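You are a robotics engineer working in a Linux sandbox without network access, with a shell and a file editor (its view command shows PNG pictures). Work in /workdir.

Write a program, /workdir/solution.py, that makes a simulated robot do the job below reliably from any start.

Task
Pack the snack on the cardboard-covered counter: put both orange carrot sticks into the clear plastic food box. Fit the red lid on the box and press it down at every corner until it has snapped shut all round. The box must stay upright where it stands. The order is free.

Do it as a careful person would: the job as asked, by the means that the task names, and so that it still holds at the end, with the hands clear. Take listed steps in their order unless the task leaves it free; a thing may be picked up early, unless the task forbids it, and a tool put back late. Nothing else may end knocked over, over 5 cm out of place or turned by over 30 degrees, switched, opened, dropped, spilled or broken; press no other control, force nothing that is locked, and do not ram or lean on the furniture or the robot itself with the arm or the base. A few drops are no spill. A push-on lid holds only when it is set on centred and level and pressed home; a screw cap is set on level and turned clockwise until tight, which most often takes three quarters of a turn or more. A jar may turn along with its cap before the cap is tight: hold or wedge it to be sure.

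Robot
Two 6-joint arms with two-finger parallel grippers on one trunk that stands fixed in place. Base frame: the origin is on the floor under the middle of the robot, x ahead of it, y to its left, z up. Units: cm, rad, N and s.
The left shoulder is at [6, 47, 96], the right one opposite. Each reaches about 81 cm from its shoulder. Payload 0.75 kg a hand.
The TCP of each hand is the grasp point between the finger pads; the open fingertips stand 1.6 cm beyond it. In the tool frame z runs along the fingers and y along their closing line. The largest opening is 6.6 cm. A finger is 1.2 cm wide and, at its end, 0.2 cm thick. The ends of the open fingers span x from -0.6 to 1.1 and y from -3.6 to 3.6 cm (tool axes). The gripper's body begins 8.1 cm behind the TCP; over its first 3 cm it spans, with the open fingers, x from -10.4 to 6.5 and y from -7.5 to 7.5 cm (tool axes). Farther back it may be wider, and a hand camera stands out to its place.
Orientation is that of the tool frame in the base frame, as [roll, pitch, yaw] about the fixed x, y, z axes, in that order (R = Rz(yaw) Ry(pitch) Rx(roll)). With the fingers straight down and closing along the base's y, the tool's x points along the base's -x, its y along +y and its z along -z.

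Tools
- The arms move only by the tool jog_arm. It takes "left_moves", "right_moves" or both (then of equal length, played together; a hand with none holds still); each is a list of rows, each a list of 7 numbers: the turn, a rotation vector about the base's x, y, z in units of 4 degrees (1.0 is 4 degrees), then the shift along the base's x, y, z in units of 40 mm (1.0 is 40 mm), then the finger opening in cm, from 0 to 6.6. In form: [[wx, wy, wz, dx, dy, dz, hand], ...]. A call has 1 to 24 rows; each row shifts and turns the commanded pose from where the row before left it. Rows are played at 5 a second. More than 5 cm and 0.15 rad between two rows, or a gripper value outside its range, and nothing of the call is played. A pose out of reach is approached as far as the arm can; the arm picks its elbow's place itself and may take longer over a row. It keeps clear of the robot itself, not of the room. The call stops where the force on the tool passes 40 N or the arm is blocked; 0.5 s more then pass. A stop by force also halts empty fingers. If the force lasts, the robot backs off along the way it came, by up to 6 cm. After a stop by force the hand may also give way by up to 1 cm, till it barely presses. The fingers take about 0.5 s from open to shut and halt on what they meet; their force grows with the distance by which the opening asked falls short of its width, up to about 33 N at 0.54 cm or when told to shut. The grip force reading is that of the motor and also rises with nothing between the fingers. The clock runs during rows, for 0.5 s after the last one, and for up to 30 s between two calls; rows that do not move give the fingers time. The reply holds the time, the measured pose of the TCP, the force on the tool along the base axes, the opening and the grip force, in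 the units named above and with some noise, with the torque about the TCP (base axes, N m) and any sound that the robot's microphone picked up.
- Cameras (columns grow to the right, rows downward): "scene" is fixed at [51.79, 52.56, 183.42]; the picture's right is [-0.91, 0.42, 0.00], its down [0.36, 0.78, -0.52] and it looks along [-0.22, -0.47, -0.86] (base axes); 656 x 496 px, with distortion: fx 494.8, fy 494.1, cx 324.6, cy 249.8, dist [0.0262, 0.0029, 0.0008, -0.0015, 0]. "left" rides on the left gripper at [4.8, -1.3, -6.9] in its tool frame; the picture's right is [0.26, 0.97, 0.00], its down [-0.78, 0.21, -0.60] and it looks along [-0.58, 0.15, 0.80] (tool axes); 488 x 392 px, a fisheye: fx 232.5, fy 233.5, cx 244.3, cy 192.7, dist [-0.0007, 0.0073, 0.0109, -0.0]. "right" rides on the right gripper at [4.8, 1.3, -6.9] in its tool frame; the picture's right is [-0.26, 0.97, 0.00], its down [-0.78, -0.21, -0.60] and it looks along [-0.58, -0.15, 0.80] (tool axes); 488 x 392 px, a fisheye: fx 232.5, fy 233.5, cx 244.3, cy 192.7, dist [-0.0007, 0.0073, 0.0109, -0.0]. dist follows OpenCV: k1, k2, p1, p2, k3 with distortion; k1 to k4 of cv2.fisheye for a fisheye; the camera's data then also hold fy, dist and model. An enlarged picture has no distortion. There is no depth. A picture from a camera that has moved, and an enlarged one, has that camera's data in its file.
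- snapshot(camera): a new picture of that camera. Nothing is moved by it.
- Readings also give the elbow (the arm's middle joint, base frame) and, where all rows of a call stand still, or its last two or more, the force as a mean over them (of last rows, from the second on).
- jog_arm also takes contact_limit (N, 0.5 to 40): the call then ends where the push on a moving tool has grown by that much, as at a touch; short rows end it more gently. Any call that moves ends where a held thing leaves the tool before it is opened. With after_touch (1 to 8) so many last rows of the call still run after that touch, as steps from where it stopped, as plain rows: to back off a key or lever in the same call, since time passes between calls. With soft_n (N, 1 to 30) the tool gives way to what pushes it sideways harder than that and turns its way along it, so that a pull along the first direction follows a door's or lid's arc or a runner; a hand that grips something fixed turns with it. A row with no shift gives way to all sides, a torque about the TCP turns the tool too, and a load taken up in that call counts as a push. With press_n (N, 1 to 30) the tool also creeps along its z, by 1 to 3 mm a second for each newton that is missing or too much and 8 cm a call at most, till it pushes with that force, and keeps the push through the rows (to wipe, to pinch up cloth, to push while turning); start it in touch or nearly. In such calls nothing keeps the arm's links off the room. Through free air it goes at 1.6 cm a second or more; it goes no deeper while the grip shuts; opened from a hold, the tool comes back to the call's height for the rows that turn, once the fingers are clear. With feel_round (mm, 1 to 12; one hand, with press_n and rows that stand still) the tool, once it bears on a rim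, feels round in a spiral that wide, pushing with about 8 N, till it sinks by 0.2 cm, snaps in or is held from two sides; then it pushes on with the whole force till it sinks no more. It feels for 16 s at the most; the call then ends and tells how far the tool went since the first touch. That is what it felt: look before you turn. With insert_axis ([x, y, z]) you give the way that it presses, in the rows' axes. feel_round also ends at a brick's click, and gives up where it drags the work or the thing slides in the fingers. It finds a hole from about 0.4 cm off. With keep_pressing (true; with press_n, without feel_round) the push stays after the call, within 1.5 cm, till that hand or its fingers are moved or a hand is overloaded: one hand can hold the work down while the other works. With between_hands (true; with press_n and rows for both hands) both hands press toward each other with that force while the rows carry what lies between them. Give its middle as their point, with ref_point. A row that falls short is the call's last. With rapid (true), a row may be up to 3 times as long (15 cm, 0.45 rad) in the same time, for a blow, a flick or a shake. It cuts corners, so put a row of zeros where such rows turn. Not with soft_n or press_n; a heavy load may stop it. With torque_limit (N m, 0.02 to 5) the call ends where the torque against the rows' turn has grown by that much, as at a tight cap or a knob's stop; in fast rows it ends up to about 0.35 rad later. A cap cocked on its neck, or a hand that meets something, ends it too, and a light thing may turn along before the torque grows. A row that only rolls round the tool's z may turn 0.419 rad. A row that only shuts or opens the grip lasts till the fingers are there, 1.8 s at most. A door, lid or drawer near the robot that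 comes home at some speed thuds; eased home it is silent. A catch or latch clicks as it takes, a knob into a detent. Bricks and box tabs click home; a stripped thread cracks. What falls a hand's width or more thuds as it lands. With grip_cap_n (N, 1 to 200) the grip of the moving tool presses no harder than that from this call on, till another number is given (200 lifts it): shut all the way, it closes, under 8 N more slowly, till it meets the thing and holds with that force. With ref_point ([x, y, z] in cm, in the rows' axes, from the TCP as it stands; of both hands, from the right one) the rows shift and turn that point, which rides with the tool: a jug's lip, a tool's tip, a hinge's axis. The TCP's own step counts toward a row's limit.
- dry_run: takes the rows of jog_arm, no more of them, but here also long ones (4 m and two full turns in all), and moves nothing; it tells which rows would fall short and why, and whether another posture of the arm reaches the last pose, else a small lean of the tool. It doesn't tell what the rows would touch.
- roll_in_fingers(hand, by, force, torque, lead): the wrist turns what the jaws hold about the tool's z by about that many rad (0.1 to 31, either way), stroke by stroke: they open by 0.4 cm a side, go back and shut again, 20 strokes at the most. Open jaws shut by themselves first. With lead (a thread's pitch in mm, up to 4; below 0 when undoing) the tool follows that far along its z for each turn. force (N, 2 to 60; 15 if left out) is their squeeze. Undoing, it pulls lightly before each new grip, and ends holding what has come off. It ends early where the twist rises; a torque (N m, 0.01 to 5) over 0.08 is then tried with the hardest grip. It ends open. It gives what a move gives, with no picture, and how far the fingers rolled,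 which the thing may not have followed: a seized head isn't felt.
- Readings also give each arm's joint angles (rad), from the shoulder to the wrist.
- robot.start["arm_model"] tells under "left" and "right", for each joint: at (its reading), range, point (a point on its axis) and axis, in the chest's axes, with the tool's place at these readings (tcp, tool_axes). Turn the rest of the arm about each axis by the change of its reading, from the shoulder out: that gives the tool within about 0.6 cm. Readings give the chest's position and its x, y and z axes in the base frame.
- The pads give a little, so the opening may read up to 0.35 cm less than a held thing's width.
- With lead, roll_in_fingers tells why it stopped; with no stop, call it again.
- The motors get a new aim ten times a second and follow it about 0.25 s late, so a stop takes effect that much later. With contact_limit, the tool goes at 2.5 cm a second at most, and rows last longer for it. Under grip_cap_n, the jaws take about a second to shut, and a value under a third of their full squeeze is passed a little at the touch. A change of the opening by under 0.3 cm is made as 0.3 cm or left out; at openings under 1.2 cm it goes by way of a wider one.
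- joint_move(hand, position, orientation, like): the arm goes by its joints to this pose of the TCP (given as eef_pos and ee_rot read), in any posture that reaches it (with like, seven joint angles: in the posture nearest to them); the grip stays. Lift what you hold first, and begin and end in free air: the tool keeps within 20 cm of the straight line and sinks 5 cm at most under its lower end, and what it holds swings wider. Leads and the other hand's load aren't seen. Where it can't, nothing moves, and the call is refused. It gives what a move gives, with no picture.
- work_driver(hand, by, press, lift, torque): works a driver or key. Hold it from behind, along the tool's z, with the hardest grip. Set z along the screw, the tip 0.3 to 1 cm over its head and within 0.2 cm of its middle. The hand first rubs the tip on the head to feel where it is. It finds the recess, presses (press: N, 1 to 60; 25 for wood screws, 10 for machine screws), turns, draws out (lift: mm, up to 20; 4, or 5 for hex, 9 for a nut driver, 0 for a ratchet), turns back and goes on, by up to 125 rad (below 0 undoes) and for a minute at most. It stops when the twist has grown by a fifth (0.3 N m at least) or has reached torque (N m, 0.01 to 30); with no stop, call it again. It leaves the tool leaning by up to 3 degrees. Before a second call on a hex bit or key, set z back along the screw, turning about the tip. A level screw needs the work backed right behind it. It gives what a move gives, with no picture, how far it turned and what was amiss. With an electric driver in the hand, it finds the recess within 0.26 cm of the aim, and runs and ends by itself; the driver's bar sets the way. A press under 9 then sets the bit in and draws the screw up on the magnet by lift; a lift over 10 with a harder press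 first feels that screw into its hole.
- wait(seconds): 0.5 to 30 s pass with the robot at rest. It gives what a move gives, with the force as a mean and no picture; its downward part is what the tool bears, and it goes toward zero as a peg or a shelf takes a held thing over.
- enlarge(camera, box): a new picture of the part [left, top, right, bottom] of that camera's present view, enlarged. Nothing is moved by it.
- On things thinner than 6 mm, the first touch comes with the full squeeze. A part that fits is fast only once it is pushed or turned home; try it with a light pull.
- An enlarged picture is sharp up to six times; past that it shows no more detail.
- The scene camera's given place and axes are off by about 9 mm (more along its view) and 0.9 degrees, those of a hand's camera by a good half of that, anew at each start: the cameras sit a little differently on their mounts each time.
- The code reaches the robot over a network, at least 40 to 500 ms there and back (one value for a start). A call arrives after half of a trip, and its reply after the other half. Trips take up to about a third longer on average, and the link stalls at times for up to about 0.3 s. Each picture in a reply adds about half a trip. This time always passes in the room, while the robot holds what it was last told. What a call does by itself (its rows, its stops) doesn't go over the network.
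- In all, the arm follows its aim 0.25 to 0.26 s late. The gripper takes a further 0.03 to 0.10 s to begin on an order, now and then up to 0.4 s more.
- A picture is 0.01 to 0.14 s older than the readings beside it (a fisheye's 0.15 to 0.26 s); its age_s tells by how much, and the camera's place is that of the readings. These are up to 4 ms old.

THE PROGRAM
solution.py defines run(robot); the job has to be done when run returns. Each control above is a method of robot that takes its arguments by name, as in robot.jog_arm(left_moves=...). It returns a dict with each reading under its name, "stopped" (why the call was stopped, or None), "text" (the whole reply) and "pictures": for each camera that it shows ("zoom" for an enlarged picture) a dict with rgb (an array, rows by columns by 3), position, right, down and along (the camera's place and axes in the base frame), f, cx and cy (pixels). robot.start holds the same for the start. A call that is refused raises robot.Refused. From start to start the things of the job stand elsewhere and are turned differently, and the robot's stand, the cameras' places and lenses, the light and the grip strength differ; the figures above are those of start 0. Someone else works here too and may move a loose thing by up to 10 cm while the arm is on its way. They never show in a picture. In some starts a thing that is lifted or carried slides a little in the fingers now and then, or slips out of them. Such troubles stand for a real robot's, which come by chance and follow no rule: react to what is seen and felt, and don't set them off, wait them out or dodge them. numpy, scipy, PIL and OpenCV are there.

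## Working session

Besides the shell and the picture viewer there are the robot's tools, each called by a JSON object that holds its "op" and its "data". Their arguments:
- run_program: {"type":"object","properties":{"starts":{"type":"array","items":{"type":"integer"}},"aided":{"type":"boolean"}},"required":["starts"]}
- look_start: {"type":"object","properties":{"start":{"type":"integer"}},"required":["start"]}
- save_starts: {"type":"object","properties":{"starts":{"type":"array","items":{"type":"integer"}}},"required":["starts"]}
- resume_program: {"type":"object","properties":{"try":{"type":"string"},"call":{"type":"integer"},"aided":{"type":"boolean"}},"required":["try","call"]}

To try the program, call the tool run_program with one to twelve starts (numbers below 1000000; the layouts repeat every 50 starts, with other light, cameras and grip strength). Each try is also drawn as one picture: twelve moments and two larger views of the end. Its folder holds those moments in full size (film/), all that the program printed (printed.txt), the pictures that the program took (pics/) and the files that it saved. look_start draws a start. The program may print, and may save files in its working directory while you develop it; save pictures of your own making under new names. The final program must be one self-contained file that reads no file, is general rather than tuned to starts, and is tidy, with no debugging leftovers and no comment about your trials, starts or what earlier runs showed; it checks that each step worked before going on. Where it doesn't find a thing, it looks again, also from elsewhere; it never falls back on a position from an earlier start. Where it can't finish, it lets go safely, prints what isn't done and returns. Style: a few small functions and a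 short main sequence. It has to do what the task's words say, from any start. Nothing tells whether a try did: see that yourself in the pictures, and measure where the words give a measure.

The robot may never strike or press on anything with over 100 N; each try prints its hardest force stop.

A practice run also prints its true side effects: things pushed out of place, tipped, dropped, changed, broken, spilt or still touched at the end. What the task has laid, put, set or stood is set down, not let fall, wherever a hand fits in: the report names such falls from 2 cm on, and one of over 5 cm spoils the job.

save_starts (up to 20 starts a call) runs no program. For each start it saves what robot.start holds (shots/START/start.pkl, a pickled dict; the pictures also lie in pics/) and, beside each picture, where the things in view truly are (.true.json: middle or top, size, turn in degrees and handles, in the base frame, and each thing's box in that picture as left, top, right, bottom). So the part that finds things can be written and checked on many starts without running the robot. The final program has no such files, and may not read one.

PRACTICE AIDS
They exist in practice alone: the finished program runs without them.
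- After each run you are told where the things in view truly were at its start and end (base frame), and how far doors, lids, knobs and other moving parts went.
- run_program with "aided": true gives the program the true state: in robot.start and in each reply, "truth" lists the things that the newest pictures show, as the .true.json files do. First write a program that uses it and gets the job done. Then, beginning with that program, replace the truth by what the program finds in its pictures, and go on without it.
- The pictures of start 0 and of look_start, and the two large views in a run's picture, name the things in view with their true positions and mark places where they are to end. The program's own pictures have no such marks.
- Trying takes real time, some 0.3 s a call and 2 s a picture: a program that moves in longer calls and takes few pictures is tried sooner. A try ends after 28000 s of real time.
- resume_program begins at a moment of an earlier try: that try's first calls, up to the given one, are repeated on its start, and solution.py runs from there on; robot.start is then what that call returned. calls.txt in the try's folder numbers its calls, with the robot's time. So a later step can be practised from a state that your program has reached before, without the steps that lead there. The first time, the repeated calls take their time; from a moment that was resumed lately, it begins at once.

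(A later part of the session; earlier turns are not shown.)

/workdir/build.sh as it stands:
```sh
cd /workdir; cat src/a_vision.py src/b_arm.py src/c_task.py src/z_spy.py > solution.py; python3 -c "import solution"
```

```bash
cd /workdir && cat src/z_spy.py; cat dev/fake.py; cat dev/o.sh dev/h.sh
```

```text
# ---- development harness
import pickle, sys, re, traceback, time
np.set_printoptions(precision=2, suppress=True, linewidth=220)
LOG = []
def six(T): return np.r_[T[:3, 3], Rotation.from_matrix(T[:3, :3]).as_euler('xyz', degrees=True)]
class Spy:
    def __init__(s, robot): s.robot = robot; s.start = robot.start; s.Refused = robot.Refused; s.last = robot.start; s.n = 0; s.t = 0; s.seen = {}; LOG.append(('call', 'start', {}, robot.start)); global SPY; SPY = s
    def __getattr__(s, name):
        def call(**k):
            r = getattr(s.robot, name)(**k); s.n += 1; s.last = r; s.t = r.get('t', s.t); LOG.append(('call', name, k, r))
            extra = [l for l in r['text'].split('\n') if l and not re.match(r'(t:|left|right|chest|stops so|picture|truth)', l)]
            if extra and name not in ('snapshot', 'enlarge'): print('   >>', s.n, r['t'], extra)
            return r
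        return call
def truth(name):
    return [x for x in SPY.last.get('truth', []) if x['name'] == name]
def tpose(t, shape): return shift(*t['centre'][:2], t['centre'][2] + t['size'][2] / 2) @ turn('z', t['yaw'])
def tshort(name): return [(*t['centre'], t['yaw'], t['tilt']) for t in truth({'box': 'food box'}.get(name, name))]
def true_on():
    b, l = truth('food box'), truth('lid')
    if not b or not l: return ''
    p = apply(inv(shift(*b[0]['centre'][:2], RIM) @ turn('z', b[0]['yaw'])), np.add(l[0]['centre'], [0, 0, .9]))
    return 'true %s %g tilt %g' % (p, (l[0]['yaw'] - b[0]['yaw'] + 90) % 180 - 90, l[0]['tilt'])
_fit = fit
def fit(view, shape, guess, reach, doubt=(3, 3, 3, 10, 10, 10)):
    T, q = _fit(view, shape, guess, reach, doubt)
    LOG.append(('fit', shape.colour, dict(pictures=[view.picture], poses=[view.pose.copy()], guess=guess, reach=reach, doubt=doubt, n=SPY.n, truth=SPY.last.get('truth')), (T, q)))
    return T, q
_run = run
def run(robot):
    out = sys.stdout; sys.stdout = open('out.txt', 'w')
    try: _run(Spy(robot))
    except Exception: traceback.print_exc(file=sys.stdout); print('CRASH', file=out)
    finally:
        pickle.dump(LOG, open('log.pkl', 'wb')); sys.stdout.close(); sys.stdout = out
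        print(''.join(l for l in open('out.txt') if l.startswith('!')), end='')
MODE = 'sticks'
if MODE == 'sticks':
    Job.close_box = lambda self: True
elif MODE != 'all':
    def _pack(self): self.witness, self.box = self.find(BOX); return True
    def _shut(self):
        arm = self.call(self.box); lid = arm.examine(LID, raised(self.box, SEATED))
        for force in (12, 20):
            if not self.snapped(): lid = press(arm, lid, 0, 0, force)
        print('! snapped', self.snapped(), true_on())
        if not self.snapped(): raise Trouble('the lid does not snap')
    Job.pack_stick = _pack; Job.shut_lid = _shut
if MODE == 'bad':
    _hooking = hooking
    def hooking(arm, box):
        way = _hooking(arm, box)
        return way[:3] + [raised(T, 0.25) @ turn('z', 1) for T in way[3:]]
"""kinematic stand-in, only to catch coding errors"""
import pickle,sys,json,numpy as np,os,time
sys.path.insert(0,'/workdir')
import solution as S
class Fake:
    class Refused(Exception): pass
    def __init__(s,n):
        s.start=pickle.load(open(f'/workdir/shots/{n}/start.pkl','rb')); s.start['truth']=s.T=json.load(open(f'/workdir/shots/{n}/pics/000_scene.true.json'))['things']; s.r=dict(s.start); s.r['t']=0
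        if hasattr(S,'Spy'): S.Spy(s)
        s.A={k:S.Arm(s,k) for k in('left','right')}; s.shut=0
        for A in s.A.values(): A.limits[[2,4],0]=.03,-1.8
    def jog_arm(s,**k):
        s.r=dict(s.r); s.r['text']='heard: snap' if 'press_n' in k else ''; s.r['t']+=.5
        for side,A in s.A.items():
            for row in k.get(side+'_moves',[]):
                v=np.r_[np.array(row[3:6])*4,np.radians(row[:3])*4]; assert np.linalg.norm(v[:3])<5 and np.linalg.norm(v[3:])<.15; s.r['t']+=.2
                A.reading=S.moved(A.reading,v); A.joints,m=A.solve(A.reading,A.joints,0)
                if m>1: print('! miss',m,A.joints)
                s.shut+=row[6]==2.1 and s.r[side+'_opening']<2
                s.r[side+'_eef_pos']=A.reading[:3,3]; s.r[side+'_ee_rot']=S.Rotation.from_matrix(A.reading[:3,:3]).as_euler('xyz'); s.r[side+'_joint angles']=np.insert(A.joints,2,0); s.r[side+'_opening']=max(row[6],1.1 if s.shut<2 else 1.9)
        return s.r
    def snapshot(s,**k): return dict(pictures=s.start['pictures'],text='')
    def enlarge(s,**k): return dict(pictures=dict(zoom=s.start['pictures']['scene']),text='')
    def wait(s,**k): return s.r
if __name__=='__main__':
    os.chdir('/tmp'); F=Fake(int(sys.argv[1]))
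    def sight(v,sh,mid,half):
        L=[t for t in F.T if t['name']=={'box':'food box'}.get(sh.name,sh.name)]
        if sh is S.CARROT: L=L[F.shut:]
        return [(S.shift(*t['centre'][:2],t['centre'][2]+t['size'][2]/2)@S.turn('z',t['yaw']),.9) for t in L] if not(sh is S.LID and abs(mid[1]-L[0]['centre'][1])>10 and half[0]<20) else [(S.shift(*mid,98.4)@S.turn('z',[t for t in F.T if t['name']=='food box'][0]['yaw']),.9)]
    S.sightings=sight; S.sticks_in=lambda v,b:F.shut
    if hasattr(S,'_fit'): S._fit=lambda v,sh,g,r,d:(g,1.)
    else: S.fit=lambda v,sh,g,r,d=0:(g,1.)
    t=time.time(); S.run(F); o=open('out.txt').read(); print(o[o.index('Traceback'):] if 'Traceback' in o else '',time.time()-t)
# o.sh RUN from-pattern : compact view of a log
grep -v "sight \|stick plan" /workdir/runs/$1/out.txt | sed 's/  */ /g; s/\[ /[/g; s/ \]/]/g; s/, /,/g; s/carrot stick/car/; s/(the readings.*//' | cut -c1-${2:-170}
# h.sh RUN... : hooking summary
for r in "$@"; do echo "== $r"; grep "see \|goal\|^!\|lid plan\|held lid\|gripped\|^  box" /workdir/runs/$r/out.txt | sed 's/  */ /g; s/\[ /[/g; s/ \]/]/g; s/, /,/g' | awk '/goal/{n++; next} /lid plan/{n=0} {if (!($1=="see" && n>0 && n<3)) print ($1=="see"?n:""), $0}' | cut -c1-130; done
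```

```bash
cd /workdir && sed -i "s/^MODE = 'sticks'/MODE = 'all'/" src/z_spy.py && sh build.sh && python3 dev/fake.py 0 | tail -5; ls runs | tail -15; ls runs | sed 's/.*start//' | sort -n | uniq | tr '\n' ' '
```

```text
! sticks seen 0.00 7 244.6999999999963
! sticks seen 0.00 8 278.59999999999496
! Not done: the carrot sticks are not both in the box, and the lid is not on.
! end 347 314.09999999999354
 11.746814727783203
050_start135
050_start136
050_start137
050_start138
051_start0
052_start102
052_start103
052_start105
052_start108
052_start116
052_start122
052_start126
052_start127
052_start132
052_start133
0 1 2 3 4 5 6 7 8 9 10 11 12 13 16 20 22 26 27 33 52 53 54 56 57 60 61 62 63 64 65 67 102 103 104 105 106 107 108 109 110 111 112 113 114 115 116 117 118 119 120 121 122 123 124 125 126 127 128 129 130 131 132 133 134 135 136 137 138 
```

```bash
cd /workdir && sed -i "s/s.shut+=row\[6\]==2.1 and s.r\[side+'_opening'\]<2/s.shut+=row[6]==1.65 and s.r[side+'_opening']<1.6/" dev/fake.py && python3 dev/fake.py 0 | tail -8
```

```text
! sticks seen 0.00 0 6.700000000000003
! sticks seen 1.00 1 41.30000000000003
! sticks seen 2.00 2 70.50000000000031
! end 178 173.69999999999916
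 5.0647313594818115
```

{"op": "run_program", "data": {"starts": [103,122,116,177,163,139,164,169,173,183], "aided": true}}

```text
start 103: the program ran to its end; ended at 372 s after 217 calls; force stops 0; side effects: none; picture: runs/053_start103/film.png
truly, at the start (base frame, cm): carrot stick middle [47.3, 17.2, 92.0], turned -112.0 degrees; food box middle [46.3, -1.7, 94.5], turned -55.0 degrees; carrot stick middle [38.3, 16.5, 92.0], turned -16.0 degrees; lid middle [41.0, -22.0, 93.3], turned -90.0 degrees; battery pack middle [61.9, 6.0, 94.1], turned -90.0 degrees; outer right hinge screw middle [64.7, 18.6, 94.6], slid to 0.0 (shut 0.0, open 1.2); inner right hinge screw middle [64.7, 23.4, 94.6], slid to 0.0 (shut 0.0, open 1.2); right door hinge middle [66.8, 21.0, 93.8], slid to -0.0 (shut 0.0, open 0.8)
truly, at the end (base frame, cm): carrot stick middle [46.0, -0.6, 92.4], turned -67.0 degrees; food box middle [45.2, -0.3, 94.5], turned -54.0 degrees; carrot stick middle [45.3, 0.1, 93.5], turned -50.0 degrees; countertop sample middle [48.0, -63.5, 94.5], turned -90.0 degrees; countertop sample middle [48.0, -63.6, 92.5], turned -92.0 degrees
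truly, parts that move: outer right hinge screw slides from 0 (shut) to 12 (open) mm: 0 at the start, 0 to 0 on the way, 0 at the end; inner right hinge screw slides from 0 (shut) to 12 (open) mm: 0 at the start, 0 to 0 on the way, 0 at the end; right door hinge slides from 0 (shut) to 8 (open) mm: -0 at the start, -0 to -0 on the way, -0 at the end; cordless driver trigger slides from 0 (shut) to 8 (open) mm: -0 at the start, -0 to -0 on the way, -0 at the end; driver bit turns from 0 (shut) to 360 (open) degrees: -0 at the start, -0 to -0 on the way, -0 at the end; left door hinge slides from 0 (shut) to 8 (open) mm: -0 at the start, -0 to -0 on the way, -0 at the end; inner left hinge screw slides from 0 (shut) to 12 (open) mm: 0 at the start, 0 to 0 on the way, 0 at the end; outer left hinge screw slides from 0 (shut) to 12 (open) mm: 0 at the start, 0 to 0 on the way, 0 at the end
! sticks seen 0.00 0 25.2
! sticks seen 0.71 1 115.6
! sticks seen 1.49 2 205.5
! end 217 372.1

start 122: the program ran to its end; ended at 373 s after 229 calls; force stops 0; side effects: none; picture: runs/053_start122/film.png
truly, at the start (base frame, cm): carrot stick middle [54.7, 32.1, 92.0], turned 29.0 degrees; food box middle [43.9, -2.2, 94.5], turned 45.0 degrees; carrot stick middle [51.0, 10.6, 92.0], turned -20.0 degrees; lid middle [41.0, -22.0, 93.3], turned -90.0 degrees; battery pack middle [61.9, 6.0, 94.1], turned -90.0 degrees; outer right hinge screw middle [64.7, 18.6, 94.6], slid to 0.0 (shut 0.0, open 1.2); inner right hinge screw middle [64.7, 23.4, 94.6], slid to 0.0 (shut 0.0, open 1.2); right door hinge middle [66.8, 21.0, 93.8], slid to -0.0 (shut 0.0, open 0.8)
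truly, at the end (base frame, cm): carrot stick middle [43.9, -0.9, 93.5], turned 44.0 degrees; food box middle [42.8, 0.2, 94.5], turned 46.0 degrees; carrot stick middle [43.8, -1.7, 92.4], turned -136.0 degrees; countertop sample middle [48.0, -63.5, 94.5], turned -90.0 degrees; countertop sample middle [47.9, -63.6, 92.5], turned -93.0 degrees
truly, parts that move: outer right hinge screw slides from 0 (shut) to 12 (open) mm: 0 at the start, 0 to 0 on the way, 0 at the end; inner right hinge screw slides from 0 (shut) to 12 (open) mm: 0 at the start, 0 to 0 on the way, 0 at the end; right door hinge slides from 0 (shut) to 8 (open) mm: -0 at the start, -0 to -0 on the way, -0 at the end; cordless driver trigger slides from 0 (shut) to 8 (open) mm: -0 at the start, -0 to -0 on the way, -0 at the end; driver bit turns from 0 (shut) to 360 (open) degrees: -0 at the start, -0 to -0 on the way, -0 at the end; driver direction switch turns from 0 (shut) to 50 (open) degrees: 0 at the start, 0 to 0 on the way, 0 at the end; left door hinge slides from 0 (shut) to 8 (open) mm: -0 at the start, -0 to -0 on the way, -0 at the end; inner left hinge screw slides from 0 (shut) to 12 (open) mm: 0 at the start, 0 to 0 on the way, 0 at the end
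! sticks seen 0.00 0 24.1
! sticks seen 0.77 1 116.8
! sticks seen 1.19 2 206.7
! end 229 372.6

start 116: the program ran to its end; ended at 623 s after 317 calls; force stops 0; side effects: none; picture: runs/053_start116/film.png
truly, at the start (base frame, cm): carrot stick middle [41.3, 4.7, 92.0], turned -65.0 degrees; food box middle [33.5, -7.8, 94.5], turned -168.0 degrees; carrot stick middle [35.6, 29.6, 92.0], turned 42.0 degrees; lid middle [31.0, -27.0, 93.3], turned -90.0 degrees; battery pack middle [51.9, 1.0, 94.1], turned -90.0 degrees; outer right hinge screw middle [54.7, 13.6, 94.6], slid to 0.0 (shut 0.0, open 1.2); right door hinge middle [56.8, 16.0, 93.8], slid to -0.0 (shut 0.0, open 0.8); cordless driver trigger middle [63.1, -1.8, 94.1], slid to -0.0 (shut 0.0, open 0.8)
truly, at the end (base frame, cm): carrot stick middle [34.3, -8.4, 92.5], turned 6.0 degrees; food box middle [34.0, -7.9, 94.5], turned -175.0 degrees; carrot stick middle [34.3, -9.9, 92.4], turned -174.0 degrees; countertop sample middle [38.0, -68.5, 94.5], turned -90.0 degrees; countertop sample middle [38.0, -68.6, 92.5], turned -92.0 degrees; countertop sample middle [38.1, -81.1, 94.5], turned -90.0 degrees; lid middle [34.0, -7.9, 97.4], turned -175.0 degrees
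truly, parts that move: outer right hinge screw slides from 0 (shut) to 12 (open) mm: 0 at the start, 0 to 0 on the way, 0 at the end; right door hinge slides from 0 (shut) to 8 (open) mm: -0 at the start, -0 to -0 on the way, -0 at the end; cordless driver trigger slides from 0 (shut) to 8 (open) mm: -0 at the start, -0 to -0 on the way, -0 at the end; outer left hinge screw slides from 0 (shut) to 12 (open) mm: 0 at the start, 0 to 0 on the way, 0 at the end; left door hinge slides from 0 (shut) to 8 (open) mm: -0 at the start, -0 to -0 on the way, -0 at the end; driver bit turns from 0 (shut) to 360 (open) degrees: -0 at the start, -0 to -0 on the way, -0 at the end; inner right hinge screw slides from 0 (shut) to 12 (open) mm: 0 at the start, 0 to 0 on the way, 0 at the end; inner left hinge screw slides from 0 (shut) to 12 (open) mm: 0 at the start, 0 to 0 on the way, 0 at the end
! sticks seen 0.00 0 25.7
! sticks seen 0.76 1 136.4
! sticks seen 1.45 2 232.6
! the lid is not held properly 130 283.6
! the right arm was stopped: stopped in row 3 (right hand): the held thing left the tool; the commanded pose is now the measured one
! the lid has caught on the box 183 383.6
! end 317 622.4

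start 177: the program ran to its end; ended at 556 s after 319 calls; force stops 3, the hardest at 40 N; side effects: none; picture: runs/053_start177/film.png
truly, at the start (base frame, cm): carrot stick middle [50.7, 9.7, 92.0], turned -35.0 degrees; food box middle [48.0, -3.7, 94.5], turned -95.0 degrees; carrot stick middle [47.3, 24.0, 92.0], turned 85.0 degrees; lid middle [36.0, -27.0, 93.3], turned -90.0 degrees; battery pack middle [56.9, 1.0, 94.1], turned -90.0 degrees; outer right hinge screw middle [59.7, 13.6, 94.6], slid to 0.0 (shut 0.0, open 1.2); inner right hinge screw middle [59.7, 18.4, 94.6], slid to 0.0 (shut 0.0, open 1.2); right door hinge middle [61.8, 16.0, 93.8], slid to -0.0 (shut 0.0, open 0.8)
truly, at the end (base frame, cm): carrot stick middle [46.1, -2.1, 93.1], turned -75.0 degrees; food box middle [47.4, -2.7, 94.5], turned -91.0 degrees; carrot stick middle [48.7, -1.9, 92.4], turned 79.0 degrees; countertop sample middle [43.0, -68.5, 94.5], turned -90.0 degrees; countertop sample middle [42.9, -68.6, 92.5], turned -93.0 degrees
truly, parts that move: outer right hinge screw slides from 0 (shut) to 12 (open) mm: 0 at the start, 0 to 0 on the way, 0 at the end; inner right hinge screw slides from 0 (shut) to 12 (open) mm: 0 at the start, 0 to 0 on the way, 0 at the end; right door hinge slides from 0 (shut) to 8 (open) mm: -0 at the start, -0 to -0 on the way, -0 at the end; cordless driver trigger slides from 0 (shut) to 8 (open) mm: -0 at the start, -0 to -0 on the way, -0 at the end; driver bit turns from 0 (shut) to 360 (open) degrees: -0 at the start, -0 to -0 on the way, -0 at the end; driver direction switch turns from 0 (shut) to 50 (open) degrees: 0 at the start, 0 to 0 on the way, 0 at the end; left door hinge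 slides from 0 (shut) to 8 (open) mm: -0 at the start, -0 to -0 on the way, -0 at the end; outer left hinge screw slides from 0 (shut) to 12 (open) mm: 0 at the start, 0 to 0 on the way, 0 at the end
! sticks seen 0.00 0 25.1
! sticks seen 1.01 1 116.4
! the left arm was stopped: stopped in row 2 (left hand): the force on the tool passed its limit at 40 N (the readings are from after the stop); the commanded pose is now the measured one 92 181.2
! sticks seen 0.98 1 212.6
! the left arm was stopped: stopped in row 3 (left hand): the force on the tool passed its limit at 40 N (the readings are from after the stop); the commanded pose is now the measured one 131 254.8
! the left arm was stopped: stopped in row 2 (left hand): the force on the tool passed its limit at 40 N (the readings are from after the stop); the commanded pose is now the measured one
! sticks seen 1.02 1 291.7
! sticks seen 1.42 2 374.2
! end 319 556.3

start 163: the program ran to its end; ended at 562 s after 332 calls; force stops 1, the hardest at 40 N; side effects: none; picture: runs/053_start163/film.png
truly, at the start (base frame, cm): carrot stick middle [45.1, 15.4, 92.0], turned 32.0 degrees; food box middle [47.5, -9.7, 94.5], turned -20.0 degrees; carrot stick middle [44.2, 24.9, 92.0], turned 99.0 degrees; lid middle [41.0, -27.0, 93.3], turned -90.0 degrees; battery pack middle [61.9, 1.0, 94.1], turned -90.0 degrees; outer right hinge screw middle [64.7, 13.6, 94.6], slid to 0.0 (shut 0.0, open 1.2); inner right hinge screw middle [64.7, 18.4, 94.6], slid to 0.0 (shut 0.0, open 1.2)
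truly, at the end (base frame, cm): carrot stick middle [48.4, -11.0, 93.5], turned -20.0 degrees; food box middle [48.2, -10.4, 94.5], turned -19.0 degrees; carrot stick middle [48.5, -10.8, 92.4], turned -19.0 degrees; countertop sample middle [48.0, -68.5, 94.5], turned -90.0 degrees; countertop sample middle [47.9, -68.6, 92.5], turned -93.0 degrees
truly, parts that move: outer right hinge screw slides from 0 (shut) to 12 (open) mm: 0 at the start, 0 to 0 on the way, 0 at the end; inner right hinge screw slides from 0 (shut) to 12 (open) mm: 0 at the start, 0 to 0 on the way, 0 at the end; cordless driver trigger slides from 0 (shut) to 8 (open) mm: -0 at the start, -0 to -0 on the way, -0 at the end; driver bit turns from 0 (shut) to 360 (open) degrees: -0 at the start, -0 to -0 on the way, -0 at the end; right door hinge slides from 0 (shut) to 8 (open) mm: -0 at the start, -0 to -0 on the way, -0 at the end; driver direction switch turns from 0 (shut) to 50 (open) degrees: 0 at the start, 0 to 0 on the way, 0 at the end; inner left hinge screw slides from 0 (shut) to 12 (open) mm: 0 at the start, 0 to 0 on the way, 0 at the end; left door hinge slides from 0 (shut) to 8 (open) mm: -0 at the start, -0 to -0 on the way, -0 at the end
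! sticks seen 0.00 0 24.5
! sticks seen 0.00 0 110.1
! sticks seen 0.76 1 179.6
! sticks seen 0.78 1 258.0
! sticks seen 0.94 2 321.4
! the right arm was stopped: stopped in row 2 (right hand): the force on the tool passed its limit at 40 N (the readings are from after the stop); the commanded pose is now the measured one 204 365.8
! end 332 561.9

start 139: the program ran to its end; ended at 437 s after 247 calls; force stops 0; side effects: none; picture: runs/053_start139/film.png
truly, at the start (base frame, cm): carrot stick middle [46.2, 19.9, 92.0], turned 6.0 degrees; food box middle [44.9, 3.4, 94.5], turned 163.0 degrees; carrot stick middle [45.0, 31.4, 92.0], turned 100.0 degrees; lid middle [41.0, -22.0, 93.3], turned -90.0 degrees; battery pack middle [61.9, 6.0, 94.1], turned -90.0 degrees; outer right hinge screw middle [64.7, 18.6, 94.6], slid to 0.0 (shut 0.0, open 1.2)
truly, at the end (base frame, cm): carrot stick middle [44.5, 2.8, 93.5], turned -18.0 degrees; food box middle [45.4, 2.4, 94.5], turned 162.0 degrees; carrot stick middle [45.1, 2.1, 92.4], turned 162.0 degrees; countertop sample middle [48.0, -63.5, 94.5], turned -90.0 degrees; countertop sample middle [47.9, -63.6, 92.5], turned -93.0 degrees
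truly, parts that move: outer right hinge screw slides from 0 (shut) to 12 (open) mm: 0 at the start, 0 to 0 on the way, 0 at the end; inner right hinge screw slides from 0 (shut) to 12 (open) mm: 0 at the start, 0 to 0 on the way, 0 at the end; right door hinge slides from 0 (shut) to 8 (open) mm: -0 at the start, -0 to -0 on the way, -0 at the end; cordless driver trigger slides from 0 (shut) to 8 (open) mm: -0 at the start, -0 to -0 on the way, -0 at the end; driver bit turns from 0 (shut) to 360 (open) degrees: -0 at the start, -0 to -0 on the way, -0 at the end; inner left hinge screw slides from 0 (shut) to 12 (open) mm: 0 at the start, 0 to 0 on the way, 0 at the end; outer left hinge screw slides from 0 (shut) to 12 (open) mm: 0 at the start, 0 to 0 on the way, 0 at the end; left door hinge slides from 0 (shut) to 8 (open) mm: -0 at the start, -0 to -0 on the way, -0 at the end
! sticks seen 0.00 0 25.5
! the box is no longer where it was 37 76.8
! sticks seen 0.00 0 116.8
! sticks seen 0.74 1 182.9
! sticks seen 0.91 2 252.4
! rubbed [ 0.49 -0.86  0.94  0.67 -0.85  0.05] true [-0.03  0.1   0.9 ] 0 tilt 0 [(45.2, 2.6, 94.5, 162.0, 0)]
! end 247 436.9

start 164: the program ran to its end; ended at 390 s after 210 calls; force stops 0; side effects: none; picture: runs/053_start164/film.png
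truly, at the start (base frame, cm): carrot stick middle [45.1, 25.3, 92.0], turned -71.0 degrees; food box middle [35.4, 0.8, 94.5], turned -156.0 degrees; carrot stick middle [36.4, 17.3, 92.0], turned 171.0 degrees; countertop sample middle [38.0, -58.5, 94.5], turned -90.0 degrees; countertop sample middle [38.0, -58.6, 92.5], turned -92.0 degrees; battery pack middle [51.9, 11.0, 94.1], turned -90.0 degrees; outer right hinge screw middle [54.7, 23.6, 94.6], slid to 0.0 (shut 0.0, open 1.2); countertop sample middle [38.1, -71.1, 94.5], turned -90.0 degrees; countertop sample middle [38.1, -71.2, 92.5], turned -87.0 degrees; right door hinge middle [56.8, 26.0, 93.8], slid to -0.0 (shut 0.0, open 0.8); lid middle [31.0, -17.0, 93.3], turned -90.0 degrees; quartz offcut middle [62.0, -49.0, 92.5], turned -87.0 degrees; cordless driver trigger middle [63.1, 8.2, 94.1], slid to -0.0 (shut 0.0, open 0.8); cordless driver middle [62.2, 9.3, 94.1], turned -90.0 degrees; countertop sample middle [38.1, -83.3, 94.5], turned -92.0 degrees; countertop sample middle [38.0, -83.2, 92.5], turned -90.0 degrees
truly, at the end (base frame, cm): carrot stick middle [36.5, -0.5, 92.4], turned 22.0 degrees; food box middle [36.2, -0.1, 94.5], turned -157.0 degrees; carrot stick middle [36.3, -0.1, 93.5], turned -159.0 degrees; countertop sample middle [38.0, -58.5, 94.5], turned -90.0 degrees; countertop sample middle [38.0, -58.6, 92.5], turned -92.0 degrees; countertop sample middle [38.1, -71.1, 94.5], turned -90.0 degrees; countertop sample middle [38.1, -71.2, 92.5], turned -87.0 degrees; inner right hinge screw middle [54.7, 28.4, 94.6], slid to 0.0 (shut 0.0, open 1.2)
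truly, parts that move: outer right hinge screw slides from 0 (shut) to 12 (open) mm: 0 at the start, 0 to 0 on the way, 0 at the end; right door hinge slides from 0 (shut) to 8 (open) mm: -0 at the start, -0 to -0 on the way, -0 at the end; cordless driver trigger slides from 0 (shut) to 8 (open) mm: -0 at the start, -0 to -0 on the way, -0 at the end; inner right hinge screw slides from 0 (shut) to 12 (open) mm: 0 at the start, 0 to 0 on the way, 0 at the end; inner left hinge screw slides from 0 (shut) to 12 (open) mm: 0 at the start, 0 to 0 on the way, 0 at the end; left door hinge slides from 0 (shut) to 8 (open) mm: -0 at the start, -0 to -0 on the way, -0 at the end; outer left hinge screw slides from 0 (shut) to 12 (open) mm: 0 at the start, 0 to 0 on the way, 0 at the end; driver bit turns from 0 (shut) to 360 (open) degrees: -0 at the start, -0 to -0 on the way, -0 at the end
! sticks seen 0.00 0 25.8
! sticks seen 0.95 1 109.1
! sticks seen 1.09 2 185.9
! end 210 389.7

start 169: the program ran to its end; ended at 349 s after 213 calls; force stops 0; side effects: none; picture: runs/053_start169/film.png
truly, at the start (base frame, cm): carrot stick middle [37.7, 16.8, 92.0], turned -178.0 degrees; food box middle [38.7, 1.9, 94.5], turned 14.0 degrees; carrot stick middle [33.2, 34.9, 92.0], turned 64.0 degrees; countertop sample middle [38.0, -58.5, 94.5], turned -90.0 degrees; countertop sample middle [38.0, -58.6, 92.5], turned -92.0 degrees; countertop sample middle [38.1, -71.1, 94.5], turned -90.0 degrees; countertop sample middle [38.1, -71.2, 92.5], turned -87.0 degrees; battery pack middle [51.9, 11.0, 94.1], turned -90.0 degrees; lid middle [31.0, -17.0, 93.3], turned -90.0 degrees; outer right hinge screw middle [54.7, 23.6, 94.6], slid to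 0.0 (shut 0.0, open 1.2); inner right hinge screw middle [54.7, 28.4, 94.6], slid to 0.0 (shut 0.0, open 1.2); quartz offcut middle [62.0, -49.0, 92.5], turned -87.0 degrees; right door hinge middle [56.8, 26.0, 93.8], slid to -0.0 (shut 0.0, open 0.8); countertop sample middle [38.1, -83.3, 94.5], turned -92.0 degrees; countertop sample middle [38.0, -83.2, 92.5], turned -90.0 degrees; cordless driver trigger middle [63.1, 8.2, 94.1], slid to -0.0 (shut 0.0, open 0.8)
truly, at the end (base frame, cm): carrot stick middle [40.1, 0.1, 92.4], turned -165.0 degrees; food box middle [39.5, 0.9, 94.5], turned 15.0 degrees; carrot stick middle [39.5, 1.2, 92.5], turned 15.0 degrees; countertop sample middle [38.0, -58.5, 94.5], turned -90.0 degrees; countertop sample middle [38.0, -58.6, 92.5], turned -92.0 degrees; countertop sample middle [38.1, -71.1, 94.5], turned -90.0 degrees; countertop sample middle [38.1, -71.2, 92.5], turned -87.0 degrees
truly, parts that move: outer right hinge screw slides from 0 (shut) to 12 (open) mm: 0 at the start, 0 to 0 on the way, 0 at the end; inner right hinge screw slides from 0 (shut) to 12 (open) mm: 0 at the start, 0 to 0 on the way, 0 at the end; right door hinge slides from 0 (shut) to 8 (open) mm: -0 at the start, -0 to -0 on the way, -0 at the end; cordless driver trigger slides from 0 (shut) to 8 (open) mm: -0 at the start, -0 to -0 on the way, -0 at the end; left door hinge slides from 0 (shut) to 8 (open) mm: -0 at the start, -0 to -0 on the way, -0 at the end; driver bit turns from 0 (shut) to 360 (open) degrees: -0 at the start, -0 to -0 on the way, -0 at the end; inner left hinge screw slides from 0 (shut) to 12 (open) mm: 0 at the start, 0 to 0 on the way, 0 at the end; distance meter clear button slides from 0 (shut) to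 3 (open) mm: -0 at the start, -0 to -0 on the way, -0 at the end
! sticks seen 0.00 0 22.8
! sticks seen 0.92 1 103.6
! sticks seen 1.71 2 173.7
! end 213 349.3

start 173: the program ran to its end; ended at 382 s after 215 calls; force stops 0; side effects: none; picture: runs/053_start173/film.png
truly, at the start (base frame, cm): carrot stick middle [38.4, 26.2, 92.0], turned -125.0 degrees; food box middle [36.9, 4.5, 94.5], turned -42.0 degrees; carrot stick middle [29.3, 17.3, 92.0], turned 17.0 degrees; countertop sample middle [38.0, -63.5, 94.5], turned -90.0 degrees; countertop sample middle [38.0, -63.6, 92.5], turned -92.0 degrees; lid middle [31.0, -22.0, 93.3], turned -90.0 degrees; outer right hinge screw middle [54.7, 18.6, 94.6], slid to 0.0 (shut 0.0, open 1.2); inner right hinge screw middle [54.7, 23.4, 94.6], slid to 0.0 (shut 0.0, open 1.2); battery pack middle [51.9, 6.0, 94.1], turned -90.0 degrees; countertop sample middle [38.1, -76.1, 94.5], turned -90.0 degrees; right door hinge middle [56.8, 21.0, 93.8], slid to -0.0 (shut 0.0, open 0.8); countertop sample middle [38.1, -76.2, 92.5], turned -87.0 degrees; quartz offcut middle [62.0, -54.0, 92.5], turned -87.0 degrees; quartz offcut middle [62.0, -30.0, 92.5], turned -93.0 degrees
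truly, at the end (base frame, cm): carrot stick middle [36.2, 3.6, 92.4], turned -40.0 degrees; food box middle [36.1, 3.8, 94.5], turned -42.0 degrees; carrot stick middle [36.0, 3.8, 93.5], turned -39.0 degrees; countertop sample middle [38.0, -63.5, 94.5], turned -90.0 degrees; countertop sample middle [38.0, -63.6, 92.5], turned -92.0 degrees; countertop sample middle [38.1, -76.1, 94.5], turned -90.0 degrees; countertop sample middle [38.1, -76.2, 92.5], turned -87.0 degrees; left door hinge middle [56.8, 47.0, 93.8], slid to -0.0 (shut 0.0, open 0.8)
truly, parts that move: outer right hinge screw slides from 0 (shut) to 12 (open) mm: 0 at the start, 0 to 0 on the way, 0 at the end; inner right hinge screw slides from 0 (shut) to 12 (open) mm: 0 at the start, 0 to 0 on the way, 0 at the end; right door hinge slides from 0 (shut) to 8 (open) mm: -0 at the start, -0 to -0 on the way, -0 at the end; left door hinge slides from 0 (shut) to 8 (open) mm: -0 at the start, -0 to -0 on the way, -0 at the end; cordless driver trigger slides from 0 (shut) to 8 (open) mm: -0 at the start, -0 to -0 on the way, -0 at the end; driver bit turns from 0 (shut) to 360 (open) degrees: -0 at the start, -0 to -0 on the way, -0 at the end; driver direction switch turns from 0 (shut) to 50 (open) degrees: 0 at the start, 0 to 0 on the way, 0 at the end; inner left hinge screw slides from 0 (shut) to 12 (open) mm: 0 at the start, 0 to 0 on the way, 0 at the end
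! sticks seen 0.00 0 24.2
! sticks seen 0.83 1 103.8
! sticks seen 0.97 2 179.6
! end 215 381.6

start 183: the program ran to its end; ended at 384 s after 223 calls; force stops 0; side effects: none; picture: runs/053_start183/film.png
truly, at the start (base frame, cm): carrot stick middle [34.9, 24.3, 92.0], turned 77.0 degrees; food box middle [48.0, -2.3, 94.5], turned -85.0 degrees; carrot stick middle [45.8, 19.5, 92.0], turned 155.0 degrees; lid middle [36.0, -22.0, 93.3], turned -90.0 degrees; battery pack middle [56.9, 6.0, 94.1], turned -90.0 degrees; outer right hinge screw middle [59.7, 18.6, 94.6], slid to 0.0 (shut 0.0, open 1.2); right door hinge middle [61.8, 21.0, 93.8], slid to -0.0 (shut 0.0, open 0.8)
truly, at the end (base frame, cm): carrot stick middle [48.2, -0.8, 93.5], turned 88.0 degrees; food box middle [47.1, -1.9, 94.5], turned -86.0 degrees; carrot stick middle [48.4, -0.8, 92.4], turned -92.0 degrees; countertop sample middle [43.0, -63.5, 94.5], turned -90.0 degrees; countertop sample middle [42.9, -63.6, 92.5], turned -93.0 degrees; countertop sample middle [43.1, -76.1, 94.5], turned -90.0 degrees; countertop sample middle [43.0, -76.2, 92.5], turned -87.0 degrees
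truly, parts that move: outer right hinge screw slides from 0 (shut) to 12 (open) mm: 0 at the start, 0 to 0 on the way, 0 at the end; right door hinge slides from 0 (shut) to 8 (open) mm: -0 at the start, -0 to -0 on the way, -0 at the end; cordless driver trigger slides from 0 (shut) to 8 (open) mm: -0 at the start, -0 to -0 on the way, -0 at the end; driver bit turns from 0 (shut) to 360 (open) degrees: -0 at the start, -0 to -0 on the way, -0 at the end; driver direction switch turns from 0 (shut) to 50 (open) degrees: 0 at the start, 0 to 0 on the way, 0 at the end; inner right hinge screw slides from 0 (shut) to 12 (open) mm: 0 at the start, 0 to 0 on the way, 0 at the end; inner left hinge screw slides from 0 (shut) to 12 (open) mm: 0 at the start, 0 to 0 on the way, 0 at the end; left door hinge slides from 0 (shut) to 8 (open) mm: -0 at the start, -0 to -0 on the way, -0 at the end
! sticks seen 0.00 0 24.6
! sticks seen 0.91 1 118.4
! sticks seen 1.40 2 206.7
! end 223 383.6
```

```bash
cd /workdir; sh dev/o.sh 053_start177 170 | head -70
```

```text
find box [48.05 -3.37 99.66 0. 0. 84.89] right 3 6.2
 found [47.99 -3.33 97.33 0. 0. 87.34] [(48.0,-3.7,94.5,-95.0,0)] skew [2.96 3.39 0.]
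! sticks seen 0.00 0 25.1
find car [46.84 23.25 92.6 0. 0. 84.83] left 10 28.6
 found [46.5 23.3 92.39 0. 0. 81.42] [(50.7,9.7,92.0,-35.0,0),(47.3,24.0,92.0,85.0,0)] skew [-0.79 0.1 -0.]
 close car [47.2 23.64 92.4 -0.04 -0.04 81.02] 0.59 [(50.7,9.7,92.0,-35.0,0),(47.3,24.0,92.0,85.0,0)]
 close car [47.34 23.86 92.43 -0.07 -0.05 81.06] 0.68 [(50.7,9.7,92.0,-35.0,0),(47.3,24.0,92.0,85.0,0)]
 gripped 1.07 93.22 [(50.7,9.7,92.0,-35.0,0),(47.3,24.0,92.1,85.0,1)]
 held [0.32 0.05 -0.21 0.34 6.13 0.24] 0.99 1.07 [(50.7,9.7,92.0,-35.0,0),(36.7,6.4,106.4,74.0,26)]
 close box [48.19 -3.31 97.36 -0. 0.01 81.87] 0.63 [(48.0,-3.7,94.5,-95.0,0)]
 laid 1.1 False [(50.7,9.7,92.0,-35.0,0),(49.9,-2.0,93.8,81.0,25)] [(48.6,-3.1,94.5,-91.0,0)]
 opened 1.68 [(50.7,9.7,92.0,-35.0,0),(49.6,-2.2,92.4,81.0,0)] [(48.6,-3.1,94.5,-91.0,0)]
find box [47.29 -3.74 97.02 0. 0. 80.89] right 51 104.1
 found [48.23 -2.44 97.34 -0. 0. 92.3] [(48.5,-2.9,94.5,-90.0,0)] skew [3.1 3.97 0.01]
! sticks seen 1.01 1 116.4
find car [50.33 8.56 92.61 0. 0. 144.6] left 58 120.0
 found [49.83 9.44 92.5 0. 0. 141.75] [(50.7,9.7,92.0,-35.0,0),(49.5,-2.1,92.4,82.0,0)] skew [-0.71 0.35 -0.01]
 close car [50.48 9.91 92.4 -0. -0.14 140.65] 0.79 [(50.7,9.7,92.0,-35.0,0),(49.5,-2.1,92.4,82.0,0)]
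 close car [50.77 10.06 92.36 -0.01 -0.15 140.66] 0.94 [(50.7,9.7,92.0,-35.0,0),(49.5,-2.1,92.4,82.0,0)]
 gripped 1.1 93.36 [(50.7,9.7,92.1,-35.0,3),(49.5,-2.1,92.4,82.0,0)]
 held [0.23 -0.1 0.06 -0.19 -1.99 -0.51] 0.86 1.1 [(33.8,7.2,105.4,-97.0,24),(49.5,-2.1,92.4,82.0,0)]
 >> 92 181.2 ['stopped in row 2 (left hand): the force on the tool passed its limit at 40 N 
! the left arm was stopped: stopped in row 2 (left hand): the force on the tool passed its limit at 40 N 
find box [47.7 -2.91 96.93 -0. 0. 85.8] right 102 200.9
 found [48.12 -2.79 97.48 0. 0. 93.29] [(48.3,-3.3,94.5,-89.0,0)] skew [3.28 3.88 0.02]
! sticks seen 0.98 1 212.6
find car [49.83 9.44 92.5 0. 0. 141.75] left 108 216.1
 found [50.13 9.11 92.54 0. 0. 140.56] [(51.0,9.6,92.0,-35.0,0),(49.4,-2.3,92.4,82.0,0)] skew [-1.48 -0.26 -0.01]
 close car [50.9 9.67 92.43 -0.04 -0.01 139.7] 0.85 [(51.0,9.6,92.0,-35.0,0),(49.4,-2.3,92.4,82.0,0)]
 close car [51.14 9.9 92.4 -0.05 0. 139.58] 0.92 [(51.0,9.6,92.0,-35.0,0),(49.4,-2.3,92.4,82.0,0)]
 gripped 1.1 93.34 [(51.1,9.6,92.1,-36.0,3),(49.4,-2.3,92.4,82.0,0)]
 >> 131 254.8 ['stopped in row 3 (left hand): the force on the tool passed its limit at 40 N 
! the left arm was stopped: stopped in row 3 (left hand): the force on the tool passed its limit at 40 N 
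 >> 134 260.1 ['stopped in row 2 (left hand): the force on the tool passed its limit at 40 N 
! the left arm was stopped: stopped in row 2 (left hand): the force on the tool passed its limit at 40 N 
find box [47.62 -3.37 97.13 0. 0. 87.1] right 144 279.1
 found [48.03 -2.81 97.34 -0. 0. 93.24] [(48.3,-3.3,94.5,-89.0,0)] skew [3.17 4.08 0.01]
! sticks seen 1.02 1 291.7
find car [50.13 9.11 92.54 0. 0. 140.56] left 150 295.2
 found [50.37 9.25 92.5 0. 0. 139.87] [(51.3,9.5,92.0,-36.0,0),(49.4,-2.3,92.4,82.0,0)] skew [-0.41 0.21 -0.02]
 close car [51.05 9.89 92.25 -0.06 -0.63 139.96] 0.76 [(51.3,9.5,92.0,-36.0,0),(49.4,-2.3,92.4,82.0,0)]
 close car [51.27 10.04 92.27 -0.06 -0.7 140.14] 0.89 [(51.3,9.5,92.0,-36.0,0),(49.4,-2.3,92.4,82.0,0)]
 gripped 1.1 93.2 [(51.2,9.5,92.1,-36.0,2),(49.4,-2.3,92.4,82.0,0)]
 held [0.01 -0.1 -0.27 -0.79 -0.69 1.07] 0.96 1.07 [(32.3,3.8,106.6,-75.0,15),(49.4,-2.3,92.4,82.0,0)]
 close box [48.38 -3.07 97.29 0.24 0.12 87.57] 0.66 [(48.3,-3.3,94.5,-89.0,0)]
 laid 1.07 False [(49.8,-2.1,95.1,-81.0,14),(49.5,-2.4,92.4,81.0,0)] [(48.3,-3.3,94.5,-89.0,0)]
 opened 1.68 [(47.9,-2.3,93.3,-65.0,15),(49.5,-2.4,92.4,81.0,0)] [(48.3,-3.3,94.5,-89.0,0)]
find box [47.64 -3.37 96.84 0. 0. 86.66] right 190 362.1
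 found [48.15 -2.82 97.36 0. 0. 93.41] [(48.3,-3.3,94.5,-89.0,0)] skew [3.19 3.74 0.02]
! sticks seen 1.42 2 374.2
find lid [36.42 -26.16 97.19 0. 0. 89.25] right 197 377.8
 found [36.38 -26.31 94.02 0. 0. 92.58] [(36.0,-27.0,93.3,-90.0,0)] skew [4.43 2.01 0.1]
 lid plan 0 0 180 [180,180] True 0.4
 watch [46.93 -3.08 97.71 -0.14 -0.42 -93.63] 0.92
 close lid [36.27 -24.74 95.18 1.2 1.78 -85.15] 0.89 [(36.0,-27.0,93.3,-90.0,0)]
 close lid [36.16 -25.04 94.96 0.85 1.39 -84.74] 0.82 [(36.0,-27.0,93.3,-90.0,0)]
 close lid [36.07 -25.14 94.91 0.62 1.33 -84.6] 0.82 [(36.0,-27.0,93.3,-90.0,0)]
 gripped 1.91 94.77 [(36.2,-27.0,93.4,-90.0,2)]
 see [2.12 1.06 4.04 -14.9 2.44 -1.06] 0.80 true [1.21 0.48 4.5] -1 tilt 15 226
 box [-0.02 0.03 0. 0.01 -0.01 0.09] 0.63
 goal [0.6 0.8 4.6 -10. 5. 0.]
 see [0.31 0.6 4.96 -10.29 6.19 0.25] 0.86 true [-0.1 0.2 5.2] 0 tilt 12 231
 goal [0.6 0.8 3. -10. 5. 0.]
 see [0.52 0.98 2.82 -10. 4.74 -0.13] 0.85 true [0.21 0.7 3.] -1 tilt 10 236
 goal [-0.1 0.8 3. -10. 5. 0.]
 see [-0.32 0.58 3.1 -9.94 5.04 -0.56] 0.82 true [0.11 0.4 3.] -1 tilt 11 239
 goal [-0.5 0.8 2.2 -10. 0. 0.]
 see [-0.38 0.86 2.14 -9.98 -0.66 0.22] 0.79 true [0.01 0.7 2.2] 0 tilt 9 242
 goal [-0.45 -0.15 2.1 -10. 0. 0.]
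 see [-0.44 -0.27 2.14 -9.97 0.3 -0.34] 0.90 true [0.1 0.1 2.1] 0 tilt 9 245
```

```bash
cd /workdir && sh dev/o.sh 053_start163 170 | grep -n -B8 -A12 "force on the tool" | head -70; grep -c "heard: snap" runs/053_*/out.txt; cat dev/calls.py
```

```text
43-! sticks seen 0.94 2 321.4
44-find lid [41.58 -27.01 94.86 0. 0. 90.52] right 180 324.6
45- found [40.94 -27.28 94.12 0. 0. 90.43] [(41.0,-27.0,93.3,-90.0,0)] skew [0.96 1.62 0.25]
46- lid plan 28 3.5 0 [180,180] True 0.4
47- watch [48.65 -9.58 96.98 0.51 -0.97 -17.02] 0.82
48- close lid [40.75 -26.54 93.34 -0.79 -0.52 -88.64] 0.79 [(41.0,-27.0,93.3,-90.0,0)]
49- close lid [40.74 -26.5 93.53 -0.58 -0.41 -88.31] 0.68 [(41.0,-27.0,93.3,-90.0,0)]
50- close lid [40.75 -26.5 93.6 -0.6 -0.38 -88.28] 0.68 [(41.0,-27.0,93.3,-90.0,0)]
51: >> 204 365.8 ['stopped in row 2 (right hand): the force on the tool passed its limit at 40 N 
52:! the right arm was stopped: stopped in row 2 (right hand): the force on the tool passed its limit at 40 N 
53-find lid [41.63 -26.92 94.99 0. 0. 90.36] right 209 378.2
54- found [40.82 -27.27 94.2 0. 0. 90.52] [(41.0,-27.0,93.3,-90.0,0)] skew [0.91 2.25 0.25]
55- lid plan -28 -2 180 [180,180] True 0.4
56- watch [48.46 -9.81 96.93 -0.21 -0.35 -16.67] 0.70
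57- close lid [41.49 -26.29 94.3 -1.11 1.01 -87.73] 0.91 [(41.0,-27.0,93.3,-90.0,0)]
58- close lid [41.42 -26.42 94.39 -1.33 1.1 -87.38] 0.84 [(41.0,-27.0,93.3,-90.0,0)]
59- close lid [41.39 -26.47 94.42 -1.4 1.09 -87.34] 0.83 [(41.0,-27.0,93.3,-90.0,0)]
60- gripped 1.98 94.31 [(41.1,-27.0,93.4,-90.0,1)]
61- see [-0.04 0.22 5.88 -11.23 -4.69 -2.74] 0.76 true [0.09 0.03 5.4] -2 tilt 14 244
62- box [-0.03 -0. -0. -0.02 -0.01 0.01] 0.66
63- goal [-0.6 0.8 4.6 -10. -5. -0.]
64- see [-0.55 0.72 4.49 -9.95 -5.2 -0.14] 0.82 true [-0.42 0.6 4.2] 1 tilt 13 246
runs/053_start103/out.txt:1
runs/053_start116/out.txt:1
runs/053_start122/out.txt:1
runs/053_start139/out.txt:1
runs/053_start163/out.txt:1
runs/053_start164/out.txt:1
runs/053_start169/out.txt:1
runs/053_start173/out.txt:1
runs/053_start177/out.txt:1
runs/053_start183/out.txt:1
from fits import *
L=[e for e in load(sys.argv[1]) if e[0]=='call']; a,b=int(sys.argv[2]),int(sys.argv[3]); sides=sys.argv[4:] or ['left']
for i in range(a,min(b+1,len(L))):
    _,name,k,r=L[i]
    if 'left_eef_pos' not in r: print(i,name); continue
    n=len(k.get('left_moves',k.get('right_moves',[])))
    print(i,name[:3],n,r['t'],*[f"{s[0]} {np.array(r[s+'_eef_pos'])} {np.array(r[s+'_joint angles'])[[0,1,3,4,5,6]]} F{np.array(r[s+'_force']).round()} o{r[s+'_opening']}" for s in sides],[' '.join(map(str,(t['name'][:1],*t['centre'],int(t['yaw']),t['tilt']))) for t in r.get('truth',[]) if t['name'] in ('food box','lid')] if len(sys.argv)<6 else '',r['stopped'] or '')
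```

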